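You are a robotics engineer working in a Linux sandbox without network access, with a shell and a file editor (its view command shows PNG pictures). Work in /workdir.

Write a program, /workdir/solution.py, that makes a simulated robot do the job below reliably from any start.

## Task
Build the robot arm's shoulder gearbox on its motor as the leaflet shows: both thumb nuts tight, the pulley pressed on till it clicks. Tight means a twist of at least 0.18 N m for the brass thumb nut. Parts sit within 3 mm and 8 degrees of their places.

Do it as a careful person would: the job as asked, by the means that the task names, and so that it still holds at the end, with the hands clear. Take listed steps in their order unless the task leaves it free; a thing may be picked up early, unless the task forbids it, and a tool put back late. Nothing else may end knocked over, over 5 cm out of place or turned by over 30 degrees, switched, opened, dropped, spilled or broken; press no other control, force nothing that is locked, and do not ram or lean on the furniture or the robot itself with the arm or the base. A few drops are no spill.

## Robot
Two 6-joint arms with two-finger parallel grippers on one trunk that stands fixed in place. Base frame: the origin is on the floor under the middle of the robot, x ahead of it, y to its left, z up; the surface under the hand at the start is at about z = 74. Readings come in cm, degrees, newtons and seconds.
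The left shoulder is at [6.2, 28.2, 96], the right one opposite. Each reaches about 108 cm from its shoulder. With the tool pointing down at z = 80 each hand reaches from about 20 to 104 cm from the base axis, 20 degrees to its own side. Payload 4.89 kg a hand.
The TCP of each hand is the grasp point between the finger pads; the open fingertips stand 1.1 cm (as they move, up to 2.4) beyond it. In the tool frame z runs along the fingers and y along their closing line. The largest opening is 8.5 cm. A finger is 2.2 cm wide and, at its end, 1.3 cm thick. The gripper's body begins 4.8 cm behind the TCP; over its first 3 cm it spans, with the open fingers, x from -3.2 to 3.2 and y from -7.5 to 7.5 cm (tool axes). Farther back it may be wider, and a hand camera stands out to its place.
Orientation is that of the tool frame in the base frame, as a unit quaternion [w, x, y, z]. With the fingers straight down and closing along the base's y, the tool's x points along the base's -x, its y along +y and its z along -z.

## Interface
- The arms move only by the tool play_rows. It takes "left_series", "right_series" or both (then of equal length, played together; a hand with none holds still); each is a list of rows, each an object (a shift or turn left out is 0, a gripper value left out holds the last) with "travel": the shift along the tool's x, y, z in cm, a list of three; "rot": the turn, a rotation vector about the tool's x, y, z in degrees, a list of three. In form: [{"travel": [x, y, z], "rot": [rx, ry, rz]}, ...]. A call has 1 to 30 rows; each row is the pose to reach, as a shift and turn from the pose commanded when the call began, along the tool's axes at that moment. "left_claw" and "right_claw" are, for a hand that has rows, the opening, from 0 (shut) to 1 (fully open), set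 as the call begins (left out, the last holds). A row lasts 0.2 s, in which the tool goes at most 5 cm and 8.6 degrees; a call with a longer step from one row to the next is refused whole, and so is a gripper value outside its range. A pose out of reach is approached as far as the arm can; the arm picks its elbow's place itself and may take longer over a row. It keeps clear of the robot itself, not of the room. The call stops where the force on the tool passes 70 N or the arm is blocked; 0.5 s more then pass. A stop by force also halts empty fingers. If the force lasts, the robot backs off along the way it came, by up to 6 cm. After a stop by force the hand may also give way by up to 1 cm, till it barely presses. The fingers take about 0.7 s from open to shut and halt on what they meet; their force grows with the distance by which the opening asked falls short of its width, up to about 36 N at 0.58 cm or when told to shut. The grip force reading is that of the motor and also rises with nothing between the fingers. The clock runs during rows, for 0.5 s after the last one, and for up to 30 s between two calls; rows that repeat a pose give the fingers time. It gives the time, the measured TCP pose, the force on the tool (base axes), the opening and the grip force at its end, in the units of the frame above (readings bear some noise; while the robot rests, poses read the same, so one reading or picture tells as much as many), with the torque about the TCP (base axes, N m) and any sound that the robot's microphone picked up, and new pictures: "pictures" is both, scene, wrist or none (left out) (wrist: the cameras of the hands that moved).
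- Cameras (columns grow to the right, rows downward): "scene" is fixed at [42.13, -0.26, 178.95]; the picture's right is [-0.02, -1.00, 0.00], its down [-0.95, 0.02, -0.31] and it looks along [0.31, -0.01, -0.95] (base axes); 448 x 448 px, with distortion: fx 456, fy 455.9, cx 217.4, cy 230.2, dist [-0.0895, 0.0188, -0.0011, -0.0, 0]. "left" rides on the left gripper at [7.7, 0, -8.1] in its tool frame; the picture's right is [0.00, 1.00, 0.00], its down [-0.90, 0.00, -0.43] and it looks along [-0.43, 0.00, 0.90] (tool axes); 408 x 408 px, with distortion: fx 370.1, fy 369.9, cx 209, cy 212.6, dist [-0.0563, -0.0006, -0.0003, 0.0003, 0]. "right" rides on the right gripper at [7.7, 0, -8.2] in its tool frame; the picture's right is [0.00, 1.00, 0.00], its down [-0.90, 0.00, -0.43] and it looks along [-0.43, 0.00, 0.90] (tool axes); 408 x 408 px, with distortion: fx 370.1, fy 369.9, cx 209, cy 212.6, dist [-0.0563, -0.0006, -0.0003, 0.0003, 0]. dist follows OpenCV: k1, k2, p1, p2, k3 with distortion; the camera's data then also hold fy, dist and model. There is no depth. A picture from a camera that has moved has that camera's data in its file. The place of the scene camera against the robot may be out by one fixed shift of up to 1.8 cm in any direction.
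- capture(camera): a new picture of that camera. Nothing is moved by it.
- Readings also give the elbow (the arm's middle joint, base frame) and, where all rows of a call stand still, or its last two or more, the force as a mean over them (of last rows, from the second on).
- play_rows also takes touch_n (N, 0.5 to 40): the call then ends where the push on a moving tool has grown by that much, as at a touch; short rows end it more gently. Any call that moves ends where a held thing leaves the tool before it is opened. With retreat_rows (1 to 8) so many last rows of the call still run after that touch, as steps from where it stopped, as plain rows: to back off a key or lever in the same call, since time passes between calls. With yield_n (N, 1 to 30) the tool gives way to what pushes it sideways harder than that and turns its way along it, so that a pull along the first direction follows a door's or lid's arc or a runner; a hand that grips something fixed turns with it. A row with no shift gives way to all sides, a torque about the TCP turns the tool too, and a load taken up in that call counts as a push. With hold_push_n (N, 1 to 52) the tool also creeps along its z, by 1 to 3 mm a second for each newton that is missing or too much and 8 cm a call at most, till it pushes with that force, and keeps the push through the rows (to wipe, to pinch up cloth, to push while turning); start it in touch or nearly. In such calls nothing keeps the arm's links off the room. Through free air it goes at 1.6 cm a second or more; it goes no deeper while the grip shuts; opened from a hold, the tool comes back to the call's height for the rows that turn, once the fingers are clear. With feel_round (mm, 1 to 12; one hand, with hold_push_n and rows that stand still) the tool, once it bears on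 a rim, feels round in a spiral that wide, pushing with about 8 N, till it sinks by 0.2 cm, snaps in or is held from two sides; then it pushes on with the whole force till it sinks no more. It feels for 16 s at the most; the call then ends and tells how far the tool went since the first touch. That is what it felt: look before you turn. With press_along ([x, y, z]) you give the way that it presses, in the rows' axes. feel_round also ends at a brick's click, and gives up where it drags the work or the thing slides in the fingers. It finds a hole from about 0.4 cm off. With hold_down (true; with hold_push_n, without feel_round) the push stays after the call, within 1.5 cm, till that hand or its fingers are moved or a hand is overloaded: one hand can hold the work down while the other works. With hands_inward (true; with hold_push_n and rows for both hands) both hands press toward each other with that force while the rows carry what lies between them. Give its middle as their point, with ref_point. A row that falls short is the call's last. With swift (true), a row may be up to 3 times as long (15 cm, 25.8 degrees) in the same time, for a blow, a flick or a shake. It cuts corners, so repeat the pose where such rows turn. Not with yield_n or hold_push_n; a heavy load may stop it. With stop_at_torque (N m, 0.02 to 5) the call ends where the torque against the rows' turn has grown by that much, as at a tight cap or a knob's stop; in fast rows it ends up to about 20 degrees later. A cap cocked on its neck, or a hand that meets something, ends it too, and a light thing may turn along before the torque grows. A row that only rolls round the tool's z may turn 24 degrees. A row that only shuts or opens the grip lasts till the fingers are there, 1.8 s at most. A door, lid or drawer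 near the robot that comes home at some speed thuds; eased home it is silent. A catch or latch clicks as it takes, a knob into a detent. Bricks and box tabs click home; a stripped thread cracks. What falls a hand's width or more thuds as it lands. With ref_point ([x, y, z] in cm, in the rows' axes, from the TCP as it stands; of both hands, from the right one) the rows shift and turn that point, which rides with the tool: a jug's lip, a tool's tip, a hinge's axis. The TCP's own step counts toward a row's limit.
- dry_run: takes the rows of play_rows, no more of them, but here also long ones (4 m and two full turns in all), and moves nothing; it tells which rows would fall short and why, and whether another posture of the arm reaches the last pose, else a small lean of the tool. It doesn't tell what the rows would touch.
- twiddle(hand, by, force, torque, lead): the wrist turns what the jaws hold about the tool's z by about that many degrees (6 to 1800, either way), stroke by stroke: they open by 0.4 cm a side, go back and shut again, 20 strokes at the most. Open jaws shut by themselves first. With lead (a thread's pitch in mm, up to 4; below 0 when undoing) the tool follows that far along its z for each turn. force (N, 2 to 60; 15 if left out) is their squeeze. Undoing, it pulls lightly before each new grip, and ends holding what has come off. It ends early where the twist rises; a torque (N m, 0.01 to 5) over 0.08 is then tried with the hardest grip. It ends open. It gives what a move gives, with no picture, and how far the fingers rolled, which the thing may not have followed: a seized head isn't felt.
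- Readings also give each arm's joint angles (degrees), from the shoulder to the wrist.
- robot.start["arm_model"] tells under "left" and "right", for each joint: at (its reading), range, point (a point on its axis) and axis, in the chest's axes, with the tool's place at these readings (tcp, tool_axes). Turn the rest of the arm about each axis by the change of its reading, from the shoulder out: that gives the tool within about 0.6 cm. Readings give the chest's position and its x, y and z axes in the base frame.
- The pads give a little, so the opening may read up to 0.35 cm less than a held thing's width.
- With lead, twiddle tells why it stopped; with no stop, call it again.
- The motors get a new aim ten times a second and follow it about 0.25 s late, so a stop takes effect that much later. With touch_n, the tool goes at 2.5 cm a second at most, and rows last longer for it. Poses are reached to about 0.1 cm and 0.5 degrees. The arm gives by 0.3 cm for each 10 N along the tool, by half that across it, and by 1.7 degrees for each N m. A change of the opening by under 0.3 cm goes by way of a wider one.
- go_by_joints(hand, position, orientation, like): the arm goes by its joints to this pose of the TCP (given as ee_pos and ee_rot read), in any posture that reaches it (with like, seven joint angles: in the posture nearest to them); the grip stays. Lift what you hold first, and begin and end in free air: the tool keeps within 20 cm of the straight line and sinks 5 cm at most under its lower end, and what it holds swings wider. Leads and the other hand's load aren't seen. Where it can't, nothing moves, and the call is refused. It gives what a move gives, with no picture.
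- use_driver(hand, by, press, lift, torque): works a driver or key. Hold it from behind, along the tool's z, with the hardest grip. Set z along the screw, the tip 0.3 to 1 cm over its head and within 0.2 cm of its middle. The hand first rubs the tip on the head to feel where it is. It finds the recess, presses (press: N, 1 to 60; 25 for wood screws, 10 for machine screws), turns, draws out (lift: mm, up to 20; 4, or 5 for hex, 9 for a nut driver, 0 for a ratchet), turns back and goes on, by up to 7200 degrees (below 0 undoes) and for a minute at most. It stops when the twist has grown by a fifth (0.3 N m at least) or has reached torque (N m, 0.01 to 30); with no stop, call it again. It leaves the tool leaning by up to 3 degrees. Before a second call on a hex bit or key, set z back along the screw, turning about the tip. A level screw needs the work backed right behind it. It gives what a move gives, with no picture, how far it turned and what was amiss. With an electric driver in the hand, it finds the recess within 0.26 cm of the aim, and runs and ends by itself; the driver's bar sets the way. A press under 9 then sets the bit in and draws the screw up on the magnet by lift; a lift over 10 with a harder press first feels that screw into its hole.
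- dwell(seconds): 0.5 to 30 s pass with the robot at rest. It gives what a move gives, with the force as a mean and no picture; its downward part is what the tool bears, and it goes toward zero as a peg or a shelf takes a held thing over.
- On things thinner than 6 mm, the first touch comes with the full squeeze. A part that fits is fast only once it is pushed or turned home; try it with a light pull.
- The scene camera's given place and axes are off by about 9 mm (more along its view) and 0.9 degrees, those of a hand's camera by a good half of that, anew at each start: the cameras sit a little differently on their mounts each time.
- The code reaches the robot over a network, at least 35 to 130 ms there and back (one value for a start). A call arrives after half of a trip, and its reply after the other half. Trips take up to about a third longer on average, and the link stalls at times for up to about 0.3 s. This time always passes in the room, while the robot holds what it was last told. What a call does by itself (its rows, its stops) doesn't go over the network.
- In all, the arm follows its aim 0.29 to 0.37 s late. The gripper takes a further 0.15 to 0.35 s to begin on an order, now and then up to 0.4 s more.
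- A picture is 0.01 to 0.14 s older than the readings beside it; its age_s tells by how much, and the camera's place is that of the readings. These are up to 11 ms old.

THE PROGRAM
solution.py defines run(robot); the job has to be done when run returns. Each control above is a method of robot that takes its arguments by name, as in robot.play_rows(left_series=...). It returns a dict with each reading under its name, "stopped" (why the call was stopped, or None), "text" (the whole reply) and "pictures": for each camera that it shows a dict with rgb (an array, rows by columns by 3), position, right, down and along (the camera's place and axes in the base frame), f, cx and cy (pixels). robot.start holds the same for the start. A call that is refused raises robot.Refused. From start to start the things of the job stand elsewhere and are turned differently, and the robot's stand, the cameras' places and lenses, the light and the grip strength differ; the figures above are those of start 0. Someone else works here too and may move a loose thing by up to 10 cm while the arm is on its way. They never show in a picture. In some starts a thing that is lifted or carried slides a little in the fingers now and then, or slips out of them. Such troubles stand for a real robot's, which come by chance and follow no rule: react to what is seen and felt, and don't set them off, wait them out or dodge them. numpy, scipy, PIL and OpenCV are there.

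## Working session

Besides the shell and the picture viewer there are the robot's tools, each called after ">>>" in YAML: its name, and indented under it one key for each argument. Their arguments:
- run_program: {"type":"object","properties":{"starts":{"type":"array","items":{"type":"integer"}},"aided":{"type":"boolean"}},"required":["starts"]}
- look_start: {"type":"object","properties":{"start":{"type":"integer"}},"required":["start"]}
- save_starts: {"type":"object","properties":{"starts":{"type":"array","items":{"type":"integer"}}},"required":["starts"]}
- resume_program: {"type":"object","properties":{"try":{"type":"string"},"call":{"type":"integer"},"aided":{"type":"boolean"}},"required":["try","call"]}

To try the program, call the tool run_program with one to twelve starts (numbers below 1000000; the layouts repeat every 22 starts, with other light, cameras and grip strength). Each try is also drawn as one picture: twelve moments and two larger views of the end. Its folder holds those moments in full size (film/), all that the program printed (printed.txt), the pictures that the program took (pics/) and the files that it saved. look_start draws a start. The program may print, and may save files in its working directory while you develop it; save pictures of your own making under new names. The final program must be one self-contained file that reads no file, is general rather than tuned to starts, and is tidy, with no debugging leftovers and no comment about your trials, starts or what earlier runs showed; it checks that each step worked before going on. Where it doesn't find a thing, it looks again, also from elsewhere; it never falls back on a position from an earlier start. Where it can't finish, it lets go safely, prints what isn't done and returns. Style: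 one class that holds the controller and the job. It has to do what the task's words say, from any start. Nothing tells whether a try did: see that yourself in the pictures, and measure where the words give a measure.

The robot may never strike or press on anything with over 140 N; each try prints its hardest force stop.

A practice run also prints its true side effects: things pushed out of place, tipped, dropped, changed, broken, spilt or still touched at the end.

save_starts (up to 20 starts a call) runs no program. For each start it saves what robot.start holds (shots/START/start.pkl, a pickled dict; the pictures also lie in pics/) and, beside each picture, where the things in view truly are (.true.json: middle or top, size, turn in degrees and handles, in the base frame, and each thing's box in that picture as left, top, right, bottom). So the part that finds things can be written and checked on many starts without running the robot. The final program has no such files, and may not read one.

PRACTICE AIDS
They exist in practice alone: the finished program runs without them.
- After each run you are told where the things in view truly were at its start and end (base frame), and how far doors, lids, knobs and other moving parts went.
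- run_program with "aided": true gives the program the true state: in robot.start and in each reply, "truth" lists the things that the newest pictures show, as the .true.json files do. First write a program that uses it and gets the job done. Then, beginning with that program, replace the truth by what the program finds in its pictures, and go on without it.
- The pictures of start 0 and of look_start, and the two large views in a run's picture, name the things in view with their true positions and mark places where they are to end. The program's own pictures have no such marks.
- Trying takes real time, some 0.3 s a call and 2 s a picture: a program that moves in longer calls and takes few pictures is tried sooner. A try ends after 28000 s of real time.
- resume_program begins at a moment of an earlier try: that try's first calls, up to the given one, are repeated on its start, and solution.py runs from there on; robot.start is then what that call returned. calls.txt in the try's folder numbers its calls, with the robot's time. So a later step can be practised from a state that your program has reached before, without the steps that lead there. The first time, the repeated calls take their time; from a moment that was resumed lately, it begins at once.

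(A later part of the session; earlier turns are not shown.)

```bash
cd /workdir/dev; cat c_class.py d_stock.py
```

```text
class Unfinished(Exception):
    """A step could not be done."""


class Mishap(Exception):
    """Something got in the way of a step, which may be tried again."""


class GearboxJob:
    """The controller of both arms and the job."""

    def __init__(self, robot):
        self.robot = robot
        self.now = robot.start
        chest = np.array(self.now["chest position"])
        self.shoulder = {h: chest + self.now["arm_model"][h]["point"][0] for h in HANDS}
        self.aim = {h: self.pose(h) for h in HANDS}
        self.doubt = {h: 1.0 for h in HANDS}
        self.mount = {h: np.zeros(6) for h in HANDS}
        self.table_z = TABLE_Z
        self.working = "left"
        self.motor = self.table = self.block = self.fixtures = self.held = None
        self.parts, self.fitted, self.phantoms = [], [], []
        self.clicked = self.slid = False
        self.cruise = TABLE_Z + 19.5

    # ------------------------------------------------------------------ arms

    def order(self, control, /, **arguments):
        """Runs one of the robot's controls and takes up its readings."""
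        try:
            self.now = control(**arguments)
        except self.robot.Refused as refusal:
            raise Mishap(f"a call was refused: {refusal}") from refusal
        self.clicked |= any(sound in self.now["text"] for sound in ("snap", "click"))

    def pose(self, hand):
        w, x, y, z = self.now[hand + "_ee_rot"]
        return np.array(self.now[hand + "_ee_pos"]), Rotation.from_quat([x, y, z, w]).as_matrix()

    def opening(self, hand):
        return self.now[hand + "_grip_width"]

    def bearing_of(self, hand, point):
        """The heading of the arm's plane when its wrist is over the point."""
        dx, dy = (point - self.shoulder[hand])[:2]
        side = np.arcsin(WRIST_SIDE / max(np.hypot(dx, dy), 20.0))
        return np.degrees(np.arctan2(dy, dx) + (side if hand == "left" else -side))

    def wrist(self, hand, position, axes):
        """At a tool pose: the middle of the wrist's first joint, its axis, and the link that leaves it."""
        centre = position - TOOL_LENGTH * axes[:, 2]
        normal = polar(1.0, self.bearing_of(hand, centre) + 90)
        link = unit(np.cross(axes[:, 2], normal))
        return centre - WRIST_STEP * link, normal, link

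    def arm_state(self, hand, position, axes):
        """The shoulder-to-wrist distance and the wrist's roll at a tool pose."""
        joint, normal, link = self.wrist(hand, position, axes)
        span = joint - self.shoulder[hand]
        stretch = np.linalg.norm(span - (span @ normal) * normal)
        return stretch, np.degrees(np.arctan2(link @ axes[:, 1], -link @ axes[:, 0]))

    def reaches(self, hand, position, axes):
        stretch, roll = self.arm_state(hand, position, axes)
        return stretch <= ARM_LENGTH and abs(roll) <= ROLL_RANGE

    def ease(self, hand, position, axes, pivot):
        """The pose, leant about the pivot just far enough for the arm to reach it."""
        hinge = polar(1.0, self.bearing_of(hand, position) - 90)
        for angle in np.arange(0.0, 50.0, 0.25):
            lean = spin(hinge * angle)
            eased = pivot + lean @ (position - pivot), lean @ axes
            if self.arm_state(hand, *eased)[0] <= ARM_LENGTH:
                break
        return eased

    def force(self, hand):
        return np.array(self.now[hand + "_force"])

    def unloaded(self, hand):
        """The pose that the tool would take if nothing pushed on it."""
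        position, axes = self.pose(hand)
        give = axes @ (self.force(hand) @ axes * COMPLIANCE)
        return position - give, spin(-1.7 * np.array(self.now[hand + "_ft_torque"])) @ axes

    def play(self, hand, poses, opening=None, **options):
        """Goes through the poses, a row each. Tells whether it got to the last without a touch."""
        for first in range(0, len(poses), 30):
            origin, frame = self.aim[hand]
            part = poses[first:first + 30]
            options[hand + "_series"] = [
                {"travel": (frame.T @ (p - origin)).tolist(), "rot": spin_of(frame.T @ r).tolist()} for p, r in part]
            if opening is not None:
                options[hand + "_claw"] = float(np.clip(opening / FULL_OPENING, 0.0, 1.0))
            self.order(self.robot.play_rows, **options)
            position, axes = self.unloaded(hand)
            goal, length = part[-1][0], np.linalg.norm(part[-1][0] - origin)
            if self.now["stopped"] and length > 0.05:
                goal = origin + (goal - origin) * ((position - origin) @ (goal - origin)) / length ** 2
            # The commanded pose drifts with the length of a call, and the tool jitters about it.
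            self.doubt[hand] += (0.04 * length) ** 2 + (np.linalg.norm(position - goal) > 0.3)
            trust = self.doubt[hand] / (self.doubt[hand] + JITTER ** 2)
            self.doubt[hand] *= 1.0 - trust
            self.aim[hand] = goal + trust * (position - goal), axes
            if self.held and self.opening(self.held.hand) < self.held.width - 0.5:
                raise Mishap(f"the {self.held.kind} slipped out of the fingers")
            if self.now["stopped"] and "touch_n" not in options:
                raise Mishap(self.now["stopped"])
            if self.now["stopped"]:
                return False
        return True

    def call(self, control, hand, /, **arguments):
        """Runs a control that finds its own way, and takes up the pose in which it ends."""
        self.order(control, **arguments)
        self.aim[hand], self.doubt[hand] = self.unloaded(hand), 1.0

    def angles(self, hand, position, axes):
        """Yaw, lean and side lean of a pose, the yaw counted the way that the wrist can roll."""
        angles = Rotation.from_matrix(axes @ TOOL_DOWN).as_euler("ZYX", degrees=True)
        heading = self.bearing_of(hand, position)
        angles[0] = heading + wrap(angles[0] - heading)
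        return angles

    def line(self, hand, start, goal, step):
        """Poses along the straight way to the goal, leant about the held part's foot where they are out of reach."""
        (origin, frame), (position, axes) = start, goal
        pivot = self.held.offset if self.held and self.held.hand == hand else np.zeros(3)
        first, last = self.angles(hand, origin, frame), self.angles(hand, position, axes)
        count = max(1, np.ceil(np.linalg.norm(position - origin) / step), np.ceil(np.linalg.norm(last - first) / 7.5))
        while True:
            poses = [(origin, frame)]
            for share in np.arange(1, count + 1) / count:
                r = Rotation.from_euler("ZYX", first + share * (last - first), degrees=True).as_matrix() @ TOOL_DOWN
                p = origin + share * (position - origin)
                poses.append(self.ease(hand, p, r, p + r @ pivot))
            if all(np.linalg.norm(q - p) < 4.8 and np.linalg.norm(spin_of(r.T @ s)) < 8.3
                   for (p, r), (q, s) in zip(poses, poses[1:])):
                return poses[1:]
            count = np.ceil(count * 1.3)

    def move(self, hand, position, axes=None, step=4.0, **options):
        axes = self.aim[hand][1] if axes is None else axes
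        return self.play(hand, self.line(hand, self.aim[hand], (position, axes), step), **options)

    def creep(self, hand, position, axes=None, touch=5.0, **options):
        """Goes to the pose in short calls, which are exact. Tells whether it got there untouched."""
        start = self.aim[hand][0]
        count = max(1, int(np.ceil(np.linalg.norm(position - start) / 0.55)))
        for left in range(count - 1, -1, -1):
            goal = position + UP * (start - position)[2] * left / count
            if not self.move(hand, goal, axes, step=0.2, touch_n=touch, **options) or self.force(hand)[2] > touch:
                return False
        return True

    def travel(self, hand, position, axes, height, **options):
        """Goes up to the height, across, and down to the pose."""
        origin, frame = self.aim[hand]
        height = max(height, position[2])
        if origin[2] < height - 0.5:
            self.move(hand, np.r_[origin[:2], height], frame)
        self.move(hand, np.r_[position[:2], height], axes, **options)
        if position[2] < height:
            self.move(hand, position, axes)

    def park(self, hand):
        home = self.shoulder[hand] + [46.0, 14.0 if hand == "left" else -14.0, 4.0]
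        if np.linalg.norm(self.aim[hand][0] - home) > 2.0:
            self.travel(hand, home, attitude(0.0), self.cruise)

    def use(self, hand):
        """Clears the way for this hand."""
        self.park("right" if hand == "left" else "left")
        self.working = hand

    # --------------------------------------------------------------- cameras

    def look(self, hand):
        """A picture from the hand's camera, with the tool's pose at that moment."""
        self.order(self.robot.play_rows, **{hand + "_series": [{}]}, pictures="wrist")
        picture = self.now["pictures"][hand]
        told = Rotation.from_matrix(np.array([picture[k] for k in ("right", "down", "along")]).T).as_matrix()
        view = Record(hand=hand, rgb=picture["rgb"].astype(np.float32), dist=picture["dist"],
                      focal=np.array([picture["f"], picture["fy"]]), centre=np.array([picture["cx"], picture["cy"]]),
                      tcp=self.pose(hand)[0], tool=told @ CAMERA_AXES.T, opening=self.opening(hand))
        self.place_camera(view, self.mount[hand])
        self.mask_fingers(view)
        return view

    @staticmethod
    def place_camera(view, mount):
        view.position = view.tcp + view.tool @ (CAMERA_PLACE + mount[:3])
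        view.axes = view.tool @ CAMERA_AXES @ spin(mount[3:])

    @staticmethod
    def mask_fingers(view):
        """Sets view.clear: 1 where the picture shows neither the fingers nor its own border."""
        view.clear = np.zeros(view.rgb.shape[:2], np.float32)
        view.clear[3:-3, 3:-3] = 1.0
        for box in hand_boxes(view.opening)[:2]:
            corners = np.array([[x, y, z] for x in box[:, 0] for y in box[:, 1] for z in box[:, 2]])
            for side in (1, -1):
                pixels = project(view, view.tcp + (corners * [1, side, 1]) @ view.tool.T)
                cv2.fillConvexPoly(view.clear, cv2.convexHull(pixels.round().astype(np.int32)), 0.0)
        view.clear = cv2.erode(view.clear, np.ones((5, 5), np.uint8))

    def facing(self, hand, target, distance, yaw, lean):
        """The tool pose in which the camera faces the target."""
        axes = attitude(yaw, lean)
        position = target - axes @ (CAMERA_PLACE + self.mount[hand][:3] + distance * CAMERA_AXES[:, 2])
        return self.ease(hand, position, axes, target)

    # ----------------------------------------------------------------- motor

    def on_motor(self, radius=0.0, angle=0.0, z=0.0):
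        return self.motor.place + polar(radius, self.motor.yaw + angle, z)

    def spot_motor(self, view, centre, half):
        """The best match for the motor's plate near the centre: score and place."""
        cell = 0.12
        grid = level_grid(centre, half + 7.0, cell)
        pixels = project(view, grid)
        seen = sample(view.clear, pixels) > 0.99
        red, green, blue = (sample(view.rgb[..., k], pixels) + 8.0 for k in range(3))
        level = np.median(view.rgb.mean(2))
        brass = ndimage.uniform_filter(seen * (np.minimum(red, 1.3 * green) > 1.5 * blue) * 1.0, 7)
        dark = seen * (red + green + blue < 3.2 * level) * (abs(np.log(red / blue)) < 0.3) * 1.0
        distance = np.linalg.norm(level_grid([0, 0, 0], 3.6, cell), axis=2)
        band = ((distance > 1.6) & (distance < 3.6)) * 1.0
        score = np.minimum(brass / 0.5, 1.0) * cv2.filter2D(dark, -1, band / band.sum()) ** 2
        score[np.abs(grid - centre).max(2) > half] = 0.0
        return score.max(), grid[np.unravel_index(score.argmax(), score.shape)]

    def match_plate(self, view, place, yaws, half):
        """Slides and turns the ring of holes over the picture. Gives contrast, place and yaw."""
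        shade = np.log(cv2.GaussianBlur(view.rgb.mean(2), (0, 0), 1.2) + 8.0)
        cell = 0.08
        grid = level_grid(place, half + 4.4, cell)
        plane = sample(shade, project(view, grid))
        distance = np.linalg.norm(level_grid([0, 0, 0], 0.96, cell), axis=2)
        inside, rim = (distance < 0.52) * 1.0, ((distance > 0.72) & (distance < 0.95)) * 1.0
        contrast = np.clip(cv2.filter2D(plane, -1, rim / rim.sum() - inside / inside.sum()), -0.25, 0.25)
        middle, count = len(grid) // 2, round(half / cell)
        best = (-np.inf, None, None)
        for yaw in yaws:
            offsets = np.round(polar(RING_RADIUS / cell, yaw + np.arange(7) * 360 / 7)[:, :2]).astype(int) + middle
            score = np.mean([contrast[i - count:i + count + 1, j - count:j + count + 1] for i, j in offsets], 0)
            score = ndimage.gaussian_filter(score, 1.5)
            if score.max() > best[0]:
                i, j = np.unravel_index(score.argmax(), score.shape)
                best = score.max(), grid[middle - count + i, middle - count + j], yaw
        return best

    def find_motor(self):
        """Looks over the table for the motor, then from close by for the way that it is turned."""
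        for x, y in ((80, 8), (80, -16), (80, 30), (92, 0), (70, 0)):
            hand = "left" if y >= 0 else "right"
            self.use(hand)
            centre = np.array([x, y, self.table_z + PLATE_HEIGHT])
            self.travel(hand, *self.facing(hand, centre, 40.0, 0.0, 0.0), self.table_z + 22.0, opening=FULL_OPENING)
            score, place = self.spot_motor(self.look(hand), centre, 20.0)
            if score < 0.4:
                continue
            hand = self.nearest(place)
            self.use(hand)
            self.travel(hand, *self.facing(hand, place, 24.0, 0.0, 0.0), self.table_z + 20.0, opening=FULL_OPENING)
            view = self.look(hand)
            contrast, place, yaw = self.match_plate(view, place, np.arange(0.0, 360 / 7, 2.0), 2.5)
            if contrast < 0.1:
                continue
            yaws = yaw + np.arange(7) * 360 / 7
            red = cv2.GaussianBlur(view.rgb[..., 0], (0, 0), 2.0)
            shine = [np.min([sample(red, project(view, place + polar(r, a, np.linspace(2.4, 4.0, 6)))).mean()
                             for r in (STUD_RADIUS, -STUD_RADIUS)]) for a in yaws]
            self.motor = Record(place=place, yaw=wrap(yaws[np.argmax(shine)]))
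            return hand
        raise Unfinished("the motor was not found")

    def calibrate(self, first):
        """Looks at the motor's holes from many sides, then solves for both camera mounts and the motor."""
        views = []
        for hand in sorted(HANDS, key=lambda h: h != first):
            self.use(hand)
            heading = self.bearing_of(hand, self.motor.place)
            for distance, yaw, lean in ((26, 0, 0), (20, 0, -25), (20, 70, 0), (20, 140, 0), (22, 60, 18),
                                        (17, 0, 10), (20, -70, 0), (20, -140, 0), (22, -60, -18)):
                position, axes = self.facing(hand, self.motor.place, distance, heading + yaw, lean)
                self.travel(hand, position, axes, self.motor.place[2] + 9.0, opening=FULL_OPENING)
                view = self.look(hand)
                contrast, place, yaw = self.match_plate(view, self.motor.place, self.motor.yaw + np.arange(-3, 4), 2.2)
                if contrast > 0.1:
                    view.holes = project(view, place + polar(RING_RADIUS, yaw + np.arange(7) * 360 / 7))
                    views.append(view)
                    self.adjust(views, 0)
            if sum(view.hand == hand for view in views) < 5:
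                raise Unfinished(f"the {hand} camera could not be calibrated")
        for reach in (3.0, 2.0, 1.5):
            self.adjust(views, reach)
        self.table_z = self.motor.place[2] - PLATE_HEIGHT

    def adjust(self, views, reach):
        """One least-squares fit of mounts and motor: to the holes' middles, or with a reach to their rims."""
        def holes(values):
            return values[12:15] + polar(RING_RADIUS, values[15] + np.arange(7) * 360 / 7)

        def misfit(values):
            rims = circles(holes(values), values[16], 24)[0]
            errors = [values[:12] * 0.3, [(values[14] - TABLE_Z - PLATE_HEIGHT) * 20.0, values[16] - HOLE_RADIUS]]
            for view, (pixels, across, contrast) in zip(views, edges):
                self.place_camera(view, values[:6] if view.hand == "left" else values[6:12])
                if reach:
                    errors.append(((project(view, rims) - pixels) * across).sum(1) * (contrast > 1.0))
                else:
                    errors.append((project(view, holes(values)) - view.holes).ravel() * 0.5)
            return np.concatenate(errors)

        values = np.r_[self.mount["left"], self.mount["right"], self.motor.place, self.motor.yaw, HOLE_RADIUS]
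        model = circles(holes(values), HOLE_RADIUS, 24, outward=False)
        edges = [find_edges(view, view.rgb.mean(2), *model, reach) for view in views]
        values = least_squares(misfit, values, loss="soft_l1", f_scale=0.5, x_scale="jac", ftol=1e-5).x
        self.mount = {"left": values[:6], "right": values[6:12]}
        self.motor = Record(place=values[12:15], yaw=values[15])

    # ----------------------------------------------------------- loose parts

    def missing(self):
        """The kinds of which too few are known."""
        kinds = [family(part.kind) for part in self.parts + self.fitted]
        return {kind for kind, count in NEEDED.items() if kinds.count(kind) < count}

    def take_stock(self):
        """Lists the loose parts. While some are missing, it looks closely at doubtful ones, and from elsewhere."""
        for shift in (0.0, 5.0, -5.0):
            earlier = self.parts
            for part in self.survey(shift) + earlier:
                if family(part.kind) in self.missing() and self.is_new(part):
                    hand = self.nearest(part.place)
                    self.parts.append(part)
                    self.locate(part, hand, self.bearing_of(hand, part.place))
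            if not self.missing():
                return

    def survey(self, shift):
        """Looks over the whole table. Lists the parts that it is sure of, and gives all it saw, the best first."""
        views = []
        for hand in sorted(HANDS, key=lambda h: h != self.working):
            self.use(hand)
            side = 1.0 if hand == "left" else -1.0
            for ahead, aside, lean in ((-8.0, 11.0, -10.0), (-8.0, 35.0, -10.0), (13.0, 35.0, 8.0), (13.0, 11.0, 8.0)):
                target = np.r_[self.motor.place[:2] * [1.0, 0.6] + [ahead + shift, side * aside + shift], self.table_z]
                pose = self.facing(hand, target, 36.0, 4.0 * shift, lean - shift)
                self.travel(hand, *pose, self.cruise, opening=FULL_OPENING)
                views.append(sort_colours(self.look(hand)))
        found = [part for part in self.map_table(views) if self.inside(part.place) > margin(part.kind)]
        self.parts = [part for part in found if self.is_sure(part)]
        return sorted(found, key=lambda part: PARTS[part.kind].least - part.score)

    def map_table(self, views):
        """Finds the table's extent and the fixed things on it. Gives what look like loose parts."""
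        grid = level_grid(np.r_[self.motor.place[:2] * [1.0, 0.6], self.table_z], 60.0, CELL)[220:-160]
        layers = [overlay([view], grid, ["table"]) for view in views]
        seen = np.max([weight for _, weight in layers], 0) > 0.1
        bare = np.max([masks[0] * (weight > 0.1) for masks, weight in layers], 0) > 0.5
        top = convex(largest(ndimage.binary_opening(bare, iterations=2)))
        self.table = Record(grid=grid, inside=depth_in(top))

        wood = overlay(views, grid + BLOCK_HEIGHT * UP, ["wood"])[0][0] > 0.5
        wood = largest(ndimage.binary_opening(wood & (self.table.inside > 3.0), iterations=3))
        self.block = Record(place=self.motor.place, yaw=0.0, body=[])
        if wood.sum() * CELL ** 2 > 30.0:
            centre, size, yaw = cv2.minAreaRect(grid[wood][:, :2].astype(np.float32))
            tabs = [slab(2.2, 2.3, 0.0, 0.55) + [end * (max(size) / 2 + 1.1), 0.0, 0.0] for end in (1, -1)]
            self.block = Record(place=np.r_[centre, self.table_z], yaw=yaw + 90.0 * (size[0] < size[1]),
                                body=tabs + [slab(max(size), min(size), 0.0, BLOCK_HEIGHT)])
        found = self.find_parts(views, grid)
        self.parts = [part for part in found if family(part.kind) != "pin" or self.is_sure(part)]

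        # Whatever else hides much of the table may be tall: the taller, the farther in from its rim.
        known = np.zeros(bare.shape, np.uint8)
        for thing, body in self.things():
            for piece in body:
                cells = (placed(piece, thing) - grid[0, 0])[:, 1::-1] / CELL
                cv2.fillConvexPoly(known, cv2.convexHull(cells.round().astype(np.int32)), 1)
        taken = top & ~bare
        height = np.minimum(1.5 + 2.2 * depth_in(taken | ~top), 30.0)
        unknown = ndimage.binary_opening(taken & ~ndimage.binary_dilation(known, iterations=8), iterations=3)
        labels, count = ndimage.label(unknown)
        areas = ndimage.sum(seen, labels, np.arange(1, count + 1)) * CELL ** 2
        tall = np.isin(labels, np.flatnonzero(areas > 12.0) + 1)
        marks = tall & ~ndimage.binary_erosion(tall)
        marks[::5, ::5] = tall[::5, ::5]
        self.fixtures = np.concatenate([grid[marks] + share * height[marks, None] * UP for share in (0.3, 0.65, 1.0)])
        self.table.inside = depth_in(top & ~tall)
        return found

    def inside(self, points):
        """How far points lie inside the open part of the table."""
        cells = np.atleast_2d(points - self.table.grid[0, 0])[..., 1::-1] / CELL
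        return sample(self.table.inside, cells)

    def things(self):
        """All known things, with their bodies."""
        return [(self.motor, MOTOR_BODY), (self.block, self.block.body)] + [
            (part, PARTS[part.kind].body) for part in self.parts + self.fitted]

    def find_parts(self, views, grid):
        """What look like loose parts on the grid in these views, the larger kinds first."""
        table = overlay(views, grid, ["table"])[0][0]
        claim(views, self.motor, MOTOR_BODY)
        claim(views, self.block, self.block.body[:2])
        for part in self.fitted:
            claim(views, part, PARTS[part.kind].body)
        found, inside = [], self.inside(grid)
        for kind, spec in PARTS.items():
            if not spec.face:
                continue
            score, yaw = match(views, kind, grid, CELL)
            size = 2 * int((spec.radius + 1.5) / CELL) + 1
            score *= ramp(cv2.blur(table, (size, size)), 0.1, 0.3) * (inside > margin(kind))
            while score.max() > spec.least:
                cell = np.unravel_index(score.argmax(), score.shape)
                found.append(Record(kind=kind, place=grid[cell].copy(), yaw=yaw[cell], score=score[cell]))
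                if kind != "pin" or self.is_sure(found[-1]):
                    claim(views, found[-1], spec.body)
                score[np.linalg.norm(grid - grid[cell], axis=2) < 1.8 * spec.radius] = 0.0
        return found

    def is_sure(self, part):
        """Whether a match is good enough to count without a closer look."""
        return (part.kind != "lying pin" and part.score > PARTS[part.kind].least + 0.15
                and self.inside(part.place) > 2.0
                and all(np.linalg.norm(part.place - place) > 1.5 for place in self.phantoms))

    def is_new(self, part):
        return all(np.linalg.norm(part.place - known.place) > PARTS[known.kind].radius + 0.4 for known in self.parts)

    def forget(self, part):
        self.parts = [other for other in self.parts if other is not part]

    def nearest(self, place):
        return min(HANDS, key=lambda hand: np.linalg.norm(place - self.shoulder[hand]))

    def look_round(self, place, distance):
        """Pictures of a place from up to four sides."""
        hand, views = self.nearest(place), []
        self.use(hand)
        for yaw in self.bearing_of(hand, place) + np.array([-135.0, -45.0, 45.0, 135.0]):
            pose = self.facing(hand, place, distance, yaw, 0.0)
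            if self.room(hand, *pose, hand_boxes(FULL_OPENING), self.obstacles()) > 0.5:
                self.travel(hand, *pose, self.cruise, opening=FULL_OPENING)
                views.append(sort_colours(self.look(hand)))
        return views

    def locate(self, part, hand, yaw):
        """Looks at a part from close by and corrects its place, or forgets it. Tells whether it is there."""
        self.use(hand)
        heading = self.bearing_of(hand, part.place)
        for back in np.arange(0.0, 20.0):
            position = np.r_[part.place[:2], self.table_z + 15.5] - polar(back, heading)
            axes = attitude(heading if back else yaw, -back)
            if self.reaches(hand, position, axes):
                break
        self.travel(hand, position, axes, self.cruise, opening=FULL_OPENING)
        view = sort_colours(self.look(hand))
        claim([view], self.block, self.block.body[:2])
        seen = sight(view, part.kind, part.place, 1.5)
        there = seen.score > PARTS[part.kind].least
        if there:
            part.place, part.yaw = seen.place, seen.yaw
        else:
            self.forget(part)
            self.phantoms.append(part.place)
        for other in self.find_parts([view], level_grid(part.place, 13.0, CELL)):
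            if self.is_sure(other) and self.is_new(other):
                self.parts.append(other)
        return there
```

```bash
cd /workdir/dev; cat e_job.py
```

```text
    # -------------------------------------------------------------- planning

    def obstacles(self, but=None):
        pieces = [placed(piece, thing) for thing, body in self.things() if thing is not but for piece in body]
        return np.concatenate([self.fixtures] + pieces)

    def room(self, hand, position, axes, boxes, points):
        """How far the hand and the wrist keep from the points and from the table."""
        joint, normal, _ = self.wrist(hand, position, axes)
        aside = normal * (WRIST_SIDE if hand == "left" else -WRIST_SIDE)
        housings = np.array([position - TOOL_LENGTH * axes[:, 2], joint, joint + aside / 2, joint + aside])
        lowest = position[2] + np.minimum(boxes[1:, 0] * axes[2], boxes[1:, 1] * axes[2]).sum(1).min()
        return min(clearance(points, position, axes, boxes), lowest - self.table_z - 0.5,
                   cdist(housings, points).min(initial=99.0) - WRIST_RADIUS,
                   housings[:, 2].min() - self.table_z - WRIST_RADIUS - 1.0)

    def best_pose(self, hand, poses, width, gap, but=None, rise=4.0):
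        """Of the poses, the one in reach that leaves a hand with this opening the most room, or None."""
        points, boxes = self.obstacles(but), hand_boxes(width + gap, width)
        points = points[np.linalg.norm((points - poses[0][0])[:, :2], axis=1) < 45.0]
        choices = []
        for index, (position, axes) in enumerate(poses):
            across = max(0.0, position[1] * (-1.0 if hand == "left" else 1.0))
            if across < 25.0 and self.reaches(hand, position, axes) and self.reaches(hand, position + rise * UP, axes):
                room = self.room(hand, position, axes, boxes, points)
                yaw, lean, _ = self.angles(hand, position, axes)
                cost = abs(yaw - self.bearing_of(hand, position)) / 600 + abs(lean) / 60 + across / 60 - min(room, 1.0)
                choices.append(Record(hand=hand, index=index, position=position, axes=axes, yaw=yaw, room=room,
                                      cost=cost + 0.1 * (hand != self.working), opening=width + gap))
        return min((choice for choice in choices if choice.room > 0.1), key=lambda choice: choice.cost, default=None)

    def plan_grip(self, part, fitters, hands=HANDS):
        """The best way for one of the hands to take a part, or None. A grip of rank 0 serves to fit the part
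        or to stand it up; any other only to bring it to a better place."""
        spec = PARTS[part.kind]
        if part.kind == "lying pin":
            ways = ((HANDS, spec, STAND_LEANS), (HANDS, spec, (0.0,)), (HANDS, BY_ITS_ENDS, (0.0,)),
                    (HANDS, spec, REACH_LEANS))
        else:
            ways = ((fitters.hands, spec, (fitters.lean,)), (fitters.hands, spec, (0.0, -10.0, -20.0)),
                    (HANDS, spec, (0.0,)), (HANDS, spec, REACH_LEANS))
        for rank, (able, hold, leans) in enumerate(ways):
            yaws = np.arange(0.0, 360.0, 10.0)
            if hold.across is not None:
                yaws = part.yaw + hold.across - 90.0 + np.arange(0.0, 360.0, hold.period)
            back = 0.7 * (leans is STAND_LEANS)
            poses = [grip_pose(hold, part.place + polar(back * np.sign(lean), yaw), yaw, lean)
                     for lean in leans for yaw in yaws]
            gap = 2.0 if hold is BY_ITS_ENDS else 1.0
            grips = [self.best_pose(hand, poses, hold.width, gap, part) for hand in hands if hand in able]
            if any(grips):
                grip = min(filter(None, grips), key=lambda grip: grip.cost)
                grip.part, grip.hold, grip.rank = part, hold, rank
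                return grip
        return None

    def fitters(self, kind, seat):
        """The hands that can hold a part of the kind in its seat, and the lean that they need for it."""
        spec = PARTS[kind]
        for lean, rise in ((0.0, 7.0), (0.0, 1.0), (-10.0, 4.0), (-20.0, 4.0)):
            poses = [grip_pose(spec, seat, yaw, lean) for yaw in np.arange(0.0, 360.0, 10.0)]
            hands = [hand for hand in HANDS if self.best_pose(hand, poses, spec.width, 1.0, rise=rise)]
            if hands:
                return Record(hands=hands, lean=lean)
        raise Unfinished(f"the seat of the {kind} is out of reach")

    def best_turn(self, place, yaws, rise):
        """Of these turns of the held part at the place, the one that leaves the hand the most room, or None."""
        poses = [self.holding(place, yaw) for yaw in yaws]
        choice = self.best_pose(self.held.hand, poses, self.held.width, 0.7, rise=rise)
        return choice and yaws[choice.index]

    def free_spot(self, fitters):
        """A place on the table, and a turn, at which the held part can be set down for the fitters."""
        kind, yaws = self.held.kind, np.arange(0.0, 360.0, 15.0)
        outline = np.concatenate([share * np.concatenate(PARTS[kind].body) for share in (1.0, 0.7, 0.35)])
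        outlines = np.array([outline @ turn("z", yaw).T for yaw in yaws])
        others = cKDTree(self.obstacles()[:, :2])
        spots = self.table.grid[::10, ::10][self.table.inside[::10, ::10] > 4.0]
        room = others.query(spots[:, :2])[0] - PARTS[kind].radius
        spots = spots[np.argsort(0.03 * cdist(spots, [self.foot(), self.motor.place]).sum(1) - np.minimum(room, 5.0))]
        for rank in (0, 1):
            for spot in spots:
                if not any(self.reaches(hand, spot + 8.0 * UP, attitude(self.bearing_of(hand, spot), -20.0 * rank))
                           for hand in fitters.hands):
                    continue
                points = spot + outlines
                free = np.minimum(others.query(points[..., :2])[0], self.inside(points) - 1.0).min(1) > 1.0
                yaw = self.best_turn(spot, yaws[free], 4.0) if free.any() else None
                grip = yaw is not None and self.plan_grip(Record(kind=kind, place=spot, yaw=yaw), fitters)
                if grip and grip.rank <= rank:
                    return spot, yaw
        raise Unfinished(f"there is no free spot for the {kind}")

    # -------------------------------------------------------------- handling

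    def set_opening(self, hand, opening):
        self.play(hand, [self.aim[hand]], opening=opening)

    def pick(self, grip):
        """Takes a part that was just located. A lying pin that is taken directly counts as upright from then on."""
        hand, part = grip.hand, grip.part
        above = grip.position + (height_of(part.kind) - grip.hold.grip + 0.8) * UP
        self.travel(hand, np.r_[above[:2], self.aim[hand][0][2]], grip.axes,
                    self.cruise if grip.axes[2, 2] > -0.99 else 0.0, opening=grip.opening)
        self.set_opening(hand, grip.opening)
        self.move(hand, above, grip.axes, step=2.5)
        if not (self.move(hand, grip.position + 0.4 * UP, grip.axes, step=0.5, touch_n=4.0)
                and self.creep(hand, grip.position, grip.axes)):
            raise Mishap(f"the fingers met something beside the {part.kind}")
        self.set_opening(hand, 0.0)
        if abs(self.opening(hand) - grip.hold.width) > 0.4:
            self.set_opening(hand, grip.opening)
            raise Mishap(f"the fingers missed the {part.kind}")
        tcp, axes = self.pose(hand)
        kind, foot, frame = part.kind, part.place, turn("z", part.yaw)
        if kind == "lying pin" and grip.rank == 0:
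            downward = unit(axes[:, 2] * [1.0, 1.0, 0.0])
            kind, foot = "pin", foot + 0.6 * UP + 1.7 * downward
            frame = np.stack([UP, np.cross(UP, downward), -downward], 1)
        self.held = Record(kind=kind, hand=hand, width=self.opening(hand), frame=axes.T @ frame,
                           offset=axes.T @ (foot - tcp) * [1.0, 0.0, 1.0])
        self.forget(part)
        if grip.rank == 0 and part.kind != "lying pin":
            self.held.as_taken = self.sight_held()
        self.move(hand, grip.position + 2.0 * UP, step=1.0)

    def holding(self, place, yaw):
        """The tool's pose in which the held part stands upright at the place, turned by the yaw."""
        axes = turn("z", yaw) @ self.held.frame.T
        return place - axes @ self.held.offset, axes

    def foot(self):
        """Where the held part's foot is."""
        position, axes = self.pose(self.held.hand)
        return position + axes @ self.held.offset

    def sight_held(self):
        """What the camera sees of the held part, with its shift along the tool's axes from where it should be."""
        view = sort_colours(self.look(self.held.hand))
        seen = sight(view, self.held.kind, self.foot(), 0.7)
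        seen.shift = (seen.place - self.foot()) @ view.tool
        return seen

    def check_grip(self):
        """Looks whether the held part has slid in the fingers. Once in a step, that calls for a new grip;
        after that, the part is felt into its seat."""
        before, seen = self.held.as_taken, self.sight_held()
        plain = seen.score > 0.75 * before.score and min(seen.share, before.share) > 0.25
        if plain and np.linalg.norm(seen.shift - before.shift) > 0.25 and not self.slid:
            self.slid = True
            raise Mishap(f"the {self.held.kind} slid in the fingers")

    def release(self):
        """Lets the held part go and draws the fingers up past it."""
        held, self.held = self.held, None
        self.set_opening(held.hand, held.width + 0.7)
        rise = height_of(held.kind) - PARTS[held.kind].grip + 1.2
        self.move(held.hand, self.aim[held.hand][0] + rise * UP, step=0.8)

    def convey(self, place, yaw):
        """Brings the held part to the place, no higher than it and the hand need to pass over things."""
        held, hand = self.held, self.held.hand
        start, goal = self.aim[hand], self.holding(place, yaw)
        body = held.offset + np.concatenate(PARTS[held.kind].body) @ held.frame.T
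        points, boxes = self.obstacles(), hand_boxes(held.width)
        way, floors = [start] + self.line(hand, start, goal, CARRY_STEP), []
        for position, axes in way:
            part = position + body @ axes.T
            under = points[cKDTree(part[:, :2]).query(points[:, :2])[0] < 2.0, 2].max(initial=self.table_z)
            z = position[2] + under + 1.8 - part[:, 2].min()
            while z < self.cruise and self.room(hand, np.r_[position[:2], z - 1.0], axes, boxes, points) < 0.5:
                z += 0.5
            floors.append(min(z, self.cruise))
        floors[0], floors[-1] = max(floors[0], start[0][2]), max(floors[-1], goal[0][2])
        track = [position[:2] for position, _ in way]
        heights = np.max(floors - 1.5 * np.maximum(cdist(track, track) - 1.0, 0.0), axis=1)
        way = [start] + [(np.r_[position[:2], z], axes) for (position, axes), z in zip(way, heights)] + [goal]
        self.play(hand, [pose for leg in zip(way, way[1:]) for pose in self.line(hand, *leg, 1.2 * CARRY_STEP)])

    def put_aside(self, fitters):
        """Sets the held part down on a free spot."""
        held = self.held
        spot, yaw = self.free_spot(fitters)
        self.convey(spot + 3.0 * UP, yaw)
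        if self.move(held.hand, *self.holding(spot + 0.9 * UP, yaw), step=0.5, touch_n=4.0):
            self.creep(held.hand, *self.holding(spot - 0.8 * UP, yaw), touch=3.0)
        if self.foot()[2] > spot[2] + 1.2:
            raise Mishap(f"something is in the way of the {held.kind}")
        self.parts.append(Record(kind=held.kind, place=np.r_[self.foot()[:2], self.table_z], yaw=yaw))
        self.release()

    def fetch(self, kind, fitters):
        """Takes a part of the kind upright with one of the fitters; it first brings it to them where it must."""
        for _ in range(8):
            parts = [part for part in self.parts if family(part.kind) == kind]
            grips = [self.plan_grip(part, fitters) for part in parts]
            if not any(grips):
                self.phantoms += [part.place for part in parts]
                raise Mishap(f"no {kind} is to be had")
            grip = min(filter(None, grips), key=lambda grip: (grip.part.kind != kind, grip.rank, grip.cost))
            hand, part = grip.hand, grip.part
            if not self.locate(part, hand, grip.yaw if grip.axes[2, 2] < -0.99 else self.bearing_of(hand, part.place)):
                if kind in self.missing():
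                    self.take_stock()
                continue
            grip = self.plan_grip(part, fitters, [hand])
            if grip:
                self.pick(grip)
                if grip.rank == 0 and part.kind == kind:
                    return
                self.put_aside(fitters)
        raise Mishap(f"no {kind} could be taken")

    def carry(self, place, yaw, above, period=10.0):
        """Brings the held part over its seat. Gives the turn that it then has."""
        hand = self.held.hand
        yaw = self.best_turn(place, yaw + np.arange(0.0, 360.0, period), 0.0)
        if yaw is None:
            raise Mishap(f"the hand has no room at the seat of the {self.held.kind}")
        self.convey(place + (above + 1.5) * UP, yaw)
        self.check_grip()
        self.creep(hand, *self.holding(place + above * UP, yaw))
        return yaw

    def push(self, hand, force, rows=3, **options):
        """Pushes straight down with this force."""
        self.call(self.robot.play_rows, hand, **{hand + "_series": [{}] * rows}, hold_push_n=force,
                  press_along=(-self.aim[hand][1][2]).tolist(), **options)

    def lower(self, place, yaw, slack=0.2, force=12.0):
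        """Lowers the held part till its foot is within the slack of the place; on a rim it feels for the way in."""
        hand = self.held.hand
        for width in (2.0, 3.0, 4.0):
            self.creep(hand, *self.holding(place - 0.4 * UP, yaw), touch=min(force, 8.0))
            if self.foot()[2] - place[2] > slack:
                self.push(hand, force, feel_round=width)
            if self.foot()[2] - place[2] <= slack:
                return
            self.move(hand, *self.holding(np.r_[place[:2], self.foot()[2] + 0.4], yaw), step=0.3)
        raise Mishap(f"the {self.held.kind} did not go into its seat")

    def inspect(self, kind, seat):
        """Looks at a seat from above, from up to three sides. Gives the part as seen in it, or None."""
        hand = self.working
        position, heading = np.r_[seat[:2], self.motor.place[2] + SHAFT_TOP + 6.0], self.bearing_of(hand, seat)
        for yaw in (self.angles(hand, *self.aim[hand])[0], heading + 50.0, heading - 50.0):
            self.travel(hand, position, attitude(yaw), position[2], opening=FULL_OPENING)
            seen = sight(sort_colours(self.look(hand)), kind, seat, 0.8)
            if seen.score > 0.7 * PARTS[kind].least and np.linalg.norm(seen.place - seat) < 0.25:
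                return seen
        return None

    def withdraw(self):
        """After a mishap: draws the working hand straight up, and parks the other."""
        hand = self.working
        if self.held and abs(self.opening(hand) - self.held.width) > 0.5:
            self.held = None
        position = self.aim[hand][0]
        self.move(hand, position + 2.0 * UP, step=0.5)
        self.move(hand, np.r_[position[:2], max(position[2] + 2.0, self.cruise)])
        self.use(hand)

    def recover(self, kind, seat, fitters):
        """Makes ready for another try: sets down what the hand still holds, or else looks over the table again.
        Gives the part if it has dropped into its seat and needs no fastening."""
        self.withdraw()
        if self.held:
            self.put_aside(fitters)
            return None
        seen = kind not in ("nut", "pulley") and self.inspect(kind, seat)
        if not seen:
            self.take_stock()
        return seen

    # ------------------------------------------------------------------- job

    def fit(self, kind, seat, insert):
        """One step of the leaflet: fetches a part, lets insert put it into its seat, and checks it there."""
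        fitters, trouble = self.fitters(kind, self.last_hold(kind, seat)), None
        self.slid = False
        for _ in range(6):
            try:
                seen = trouble and self.recover(kind, seat, fitters)
                if not seen:
                    self.fetch(kind, fitters)
                    insert(seat)
                    self.release()
                    seen = self.inspect(kind, seat)
                if not seen:
                    raise Mishap(f"the {kind} is not seen in its seat")
                self.fitted.append(Record(kind=kind, place=seat, yaw=seen.yaw))
                return
            except Mishap as mishap:
                print(f"Trouble: {mishap}.")
                trouble = mishap
        raise Unfinished(str(trouble))

    def last_hold(self, kind, seat):
        """The lowest place of a part at which the fingers still have room: the cover's boss stops them short."""
        return seat + 0.6 * UP * (kind == "bearing" and seat[2] > self.motor.place[2] + COVER_TOP)

    def insert_cam_bearing(self, seat):
        """The bearing goes over the motor's shaft first, and then aside onto the cam."""
        between = (seat + self.motor.place) / 2
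        yaw = self.carry(between, 0.0, CAM_TIP + 0.3)
        self.creep(self.held.hand, *self.holding(between + (CAM_TIP - 0.4) * UP, yaw))
        self.lower(seat, yaw)

    def insert_disc(self, seat):
        self.lower(seat, self.carry(seat, self.motor.yaw + 30.0, CAM_TIP + 0.3, 60.0))

    def insert_pin(self, seat):
        self.lower(seat, self.carry(seat, 0.0, 2.5))

    def insert_rotor(self, seat):
        """The rotor's drive pins go into the holes of the disc."""
        self.show_rotor()
        disc = next(part for part in self.fitted if part.kind == "disc")
        self.lower(seat, self.carry(seat, disc.yaw, 2.3, 60.0))

    def show_rotor(self):
        """Holds the rotor up to the other hand's camera, to learn how its drive pins are turned."""
        hand = self.held.hand
        other, side = ("right", 1.0) if hand == "left" else ("left", -1.0)
        place = np.array([self.shoulder[hand][0] + 64.0, 10.0 * side, self.table_z + 23.0])
        relative = self.angles(hand, *self.holding(place, 0.0))[0]
        self.convey(place, -relative)
        position, axes = self.facing(other, place + 0.5 * UP, 19.0, 55.0 * side, -85.0)
        self.move(other, position - 8.0 * axes[:, 2] + 3.0 * UP, axes, opening=FULL_OPENING)
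        self.move(other, position, axes)
        best = 0.0
        for extra in (0.0, 10.0, -10.0):
            self.move(hand, *self.holding(place, extra - relative))
            yaw, lead = find_drive_pins(self.look(other), self.foot())
            if lead > best:
                best, frame = lead, self.pose(hand)[1].T @ turn("z", yaw)
            if best > 1.08:
                break
        self.held.frame = frame
        self.move(other, position - 8.0 * axes[:, 2] + 3.0 * UP, axes)
        self.park(other)

    def insert_cover(self, seat):
        self.lower(seat, self.carry(seat, self.motor.yaw, SHAFT_TOP - STANDOFF_TOP + 0.4, 180.0))

    def insert_nut(self, seat):
        """Sets the nut on its thread and turns it down till it is tight on the cover."""
        hand, left = self.held.hand, THREAD_LENGTH
        self.lower(seat + left * UP, self.carry(seat, 0.0, STUD_TOP - COVER_TOP + 0.4), 0.25, 6.0)
        for _ in range(6):
            self.call(self.robot.twiddle, hand, hand=hand, by=1440, lead=10 * THREAD_PITCH, torque=NUT_TORQUE)
            left -= self.now["fingers rolled"] / 360 * THREAD_PITCH
            if "torque asked for" in self.now["text"] and left < 0.25:
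                return
            upright = attitude(self.angles(hand, *self.aim[hand])[0])
            self.creep(hand, seat + (max(left, 0.0) + self.held.offset[2]) * UP, upright)
        raise Unfinished("the nut could not be tightened")

    def insert_top_bearing(self, seat):
        """The bearing goes down the rotor's shaft till the fingers meet the cover's boss, which is all but home."""
        yaw = self.carry(self.last_hold("bearing", seat), 0.0, SHAFT_TOP - BEARING_FOOT - 0.2)
        self.lower(self.on_motor(z=BOSS_TOP - PARTS["bearing"].grip), yaw)

    def insert_pulley(self, seat):
        """Presses the pulley onto the rotor's shaft till it clicks."""
        yaw = self.carry(seat, self.motor.yaw, SHAFT_TOP - PULLEY_FOOT + 0.4, 60.0)
        self.clicked = False
        self.lower(seat, yaw, 0.9, 8.0)
        for force in (12.0, 18.0, 24.0):
            self.push(self.held.hand, force, 6)
            if self.clicked:
                return
        raise Mishap("the pulley did not click")

    def build(self):
        """The steps of the leaflet, in their order."""
        self.calibrate(self.find_motor())
        self.take_stock()
        cam = self.on_motor(CAM_OFFSET)
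        self.fit("bearing", cam, self.insert_cam_bearing)
        self.fit("disc", cam, self.insert_disc)
        disc = self.fitted[-1]
        for hole in (0, 3, 4, 1, 2, 5, 6):
            self.fit("pin", self.on_motor(RING_RADIUS, hole * 360 / 7, PIN_FOOT), self.insert_pin)
        disc.yaw = (self.inspect("disc", cam) or disc).yaw
        self.fit("rotor", self.on_motor(z=ROTOR_FOOT), self.insert_rotor)
        self.fit("cover", self.on_motor(z=STANDOFF_TOP), self.insert_cover)
        for angle in (0.0, 180.0):
            self.fit("nut", self.on_motor(STUD_RADIUS, angle, COVER_TOP), self.insert_nut)
        self.fit("bearing", self.on_motor(z=BEARING_FOOT), self.insert_top_bearing)
        self.fit("pulley", self.on_motor(z=PULLEY_FOOT), self.insert_pulley)

    def give_up(self, trouble):
        """Tells what isn't done, and sets down what the hand still holds."""
        done = [part.kind for part in self.fitted]
        left = [f"{count - done.count(kind)} x {kind}" for kind, count in NEEDED.items() if done.count(kind) < count]
        print(f"The gearbox is not finished, because {trouble}. Not fitted: {', '.join(left)}.")
        self.withdraw()
        if self.held:
            self.put_aside(Record(hands=HANDS, lean=0.0))

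    def run(self):
        """Does the job, or as much of it as it can, and takes the hands clear."""
        try:
            try:
                self.build()
                print("The gearbox is built: both nuts are tight and the pulley has clicked.")
            except (Unfinished, Mishap) as trouble:
                self.give_up(trouble)
            for hand in HANDS:
                self.park(hand)
        except (Unfinished, Mishap) as trouble:
            print(f"The hands could not be taken clear, because {trouble}.")


def run(robot):
    GearboxJob(robot).run()
```

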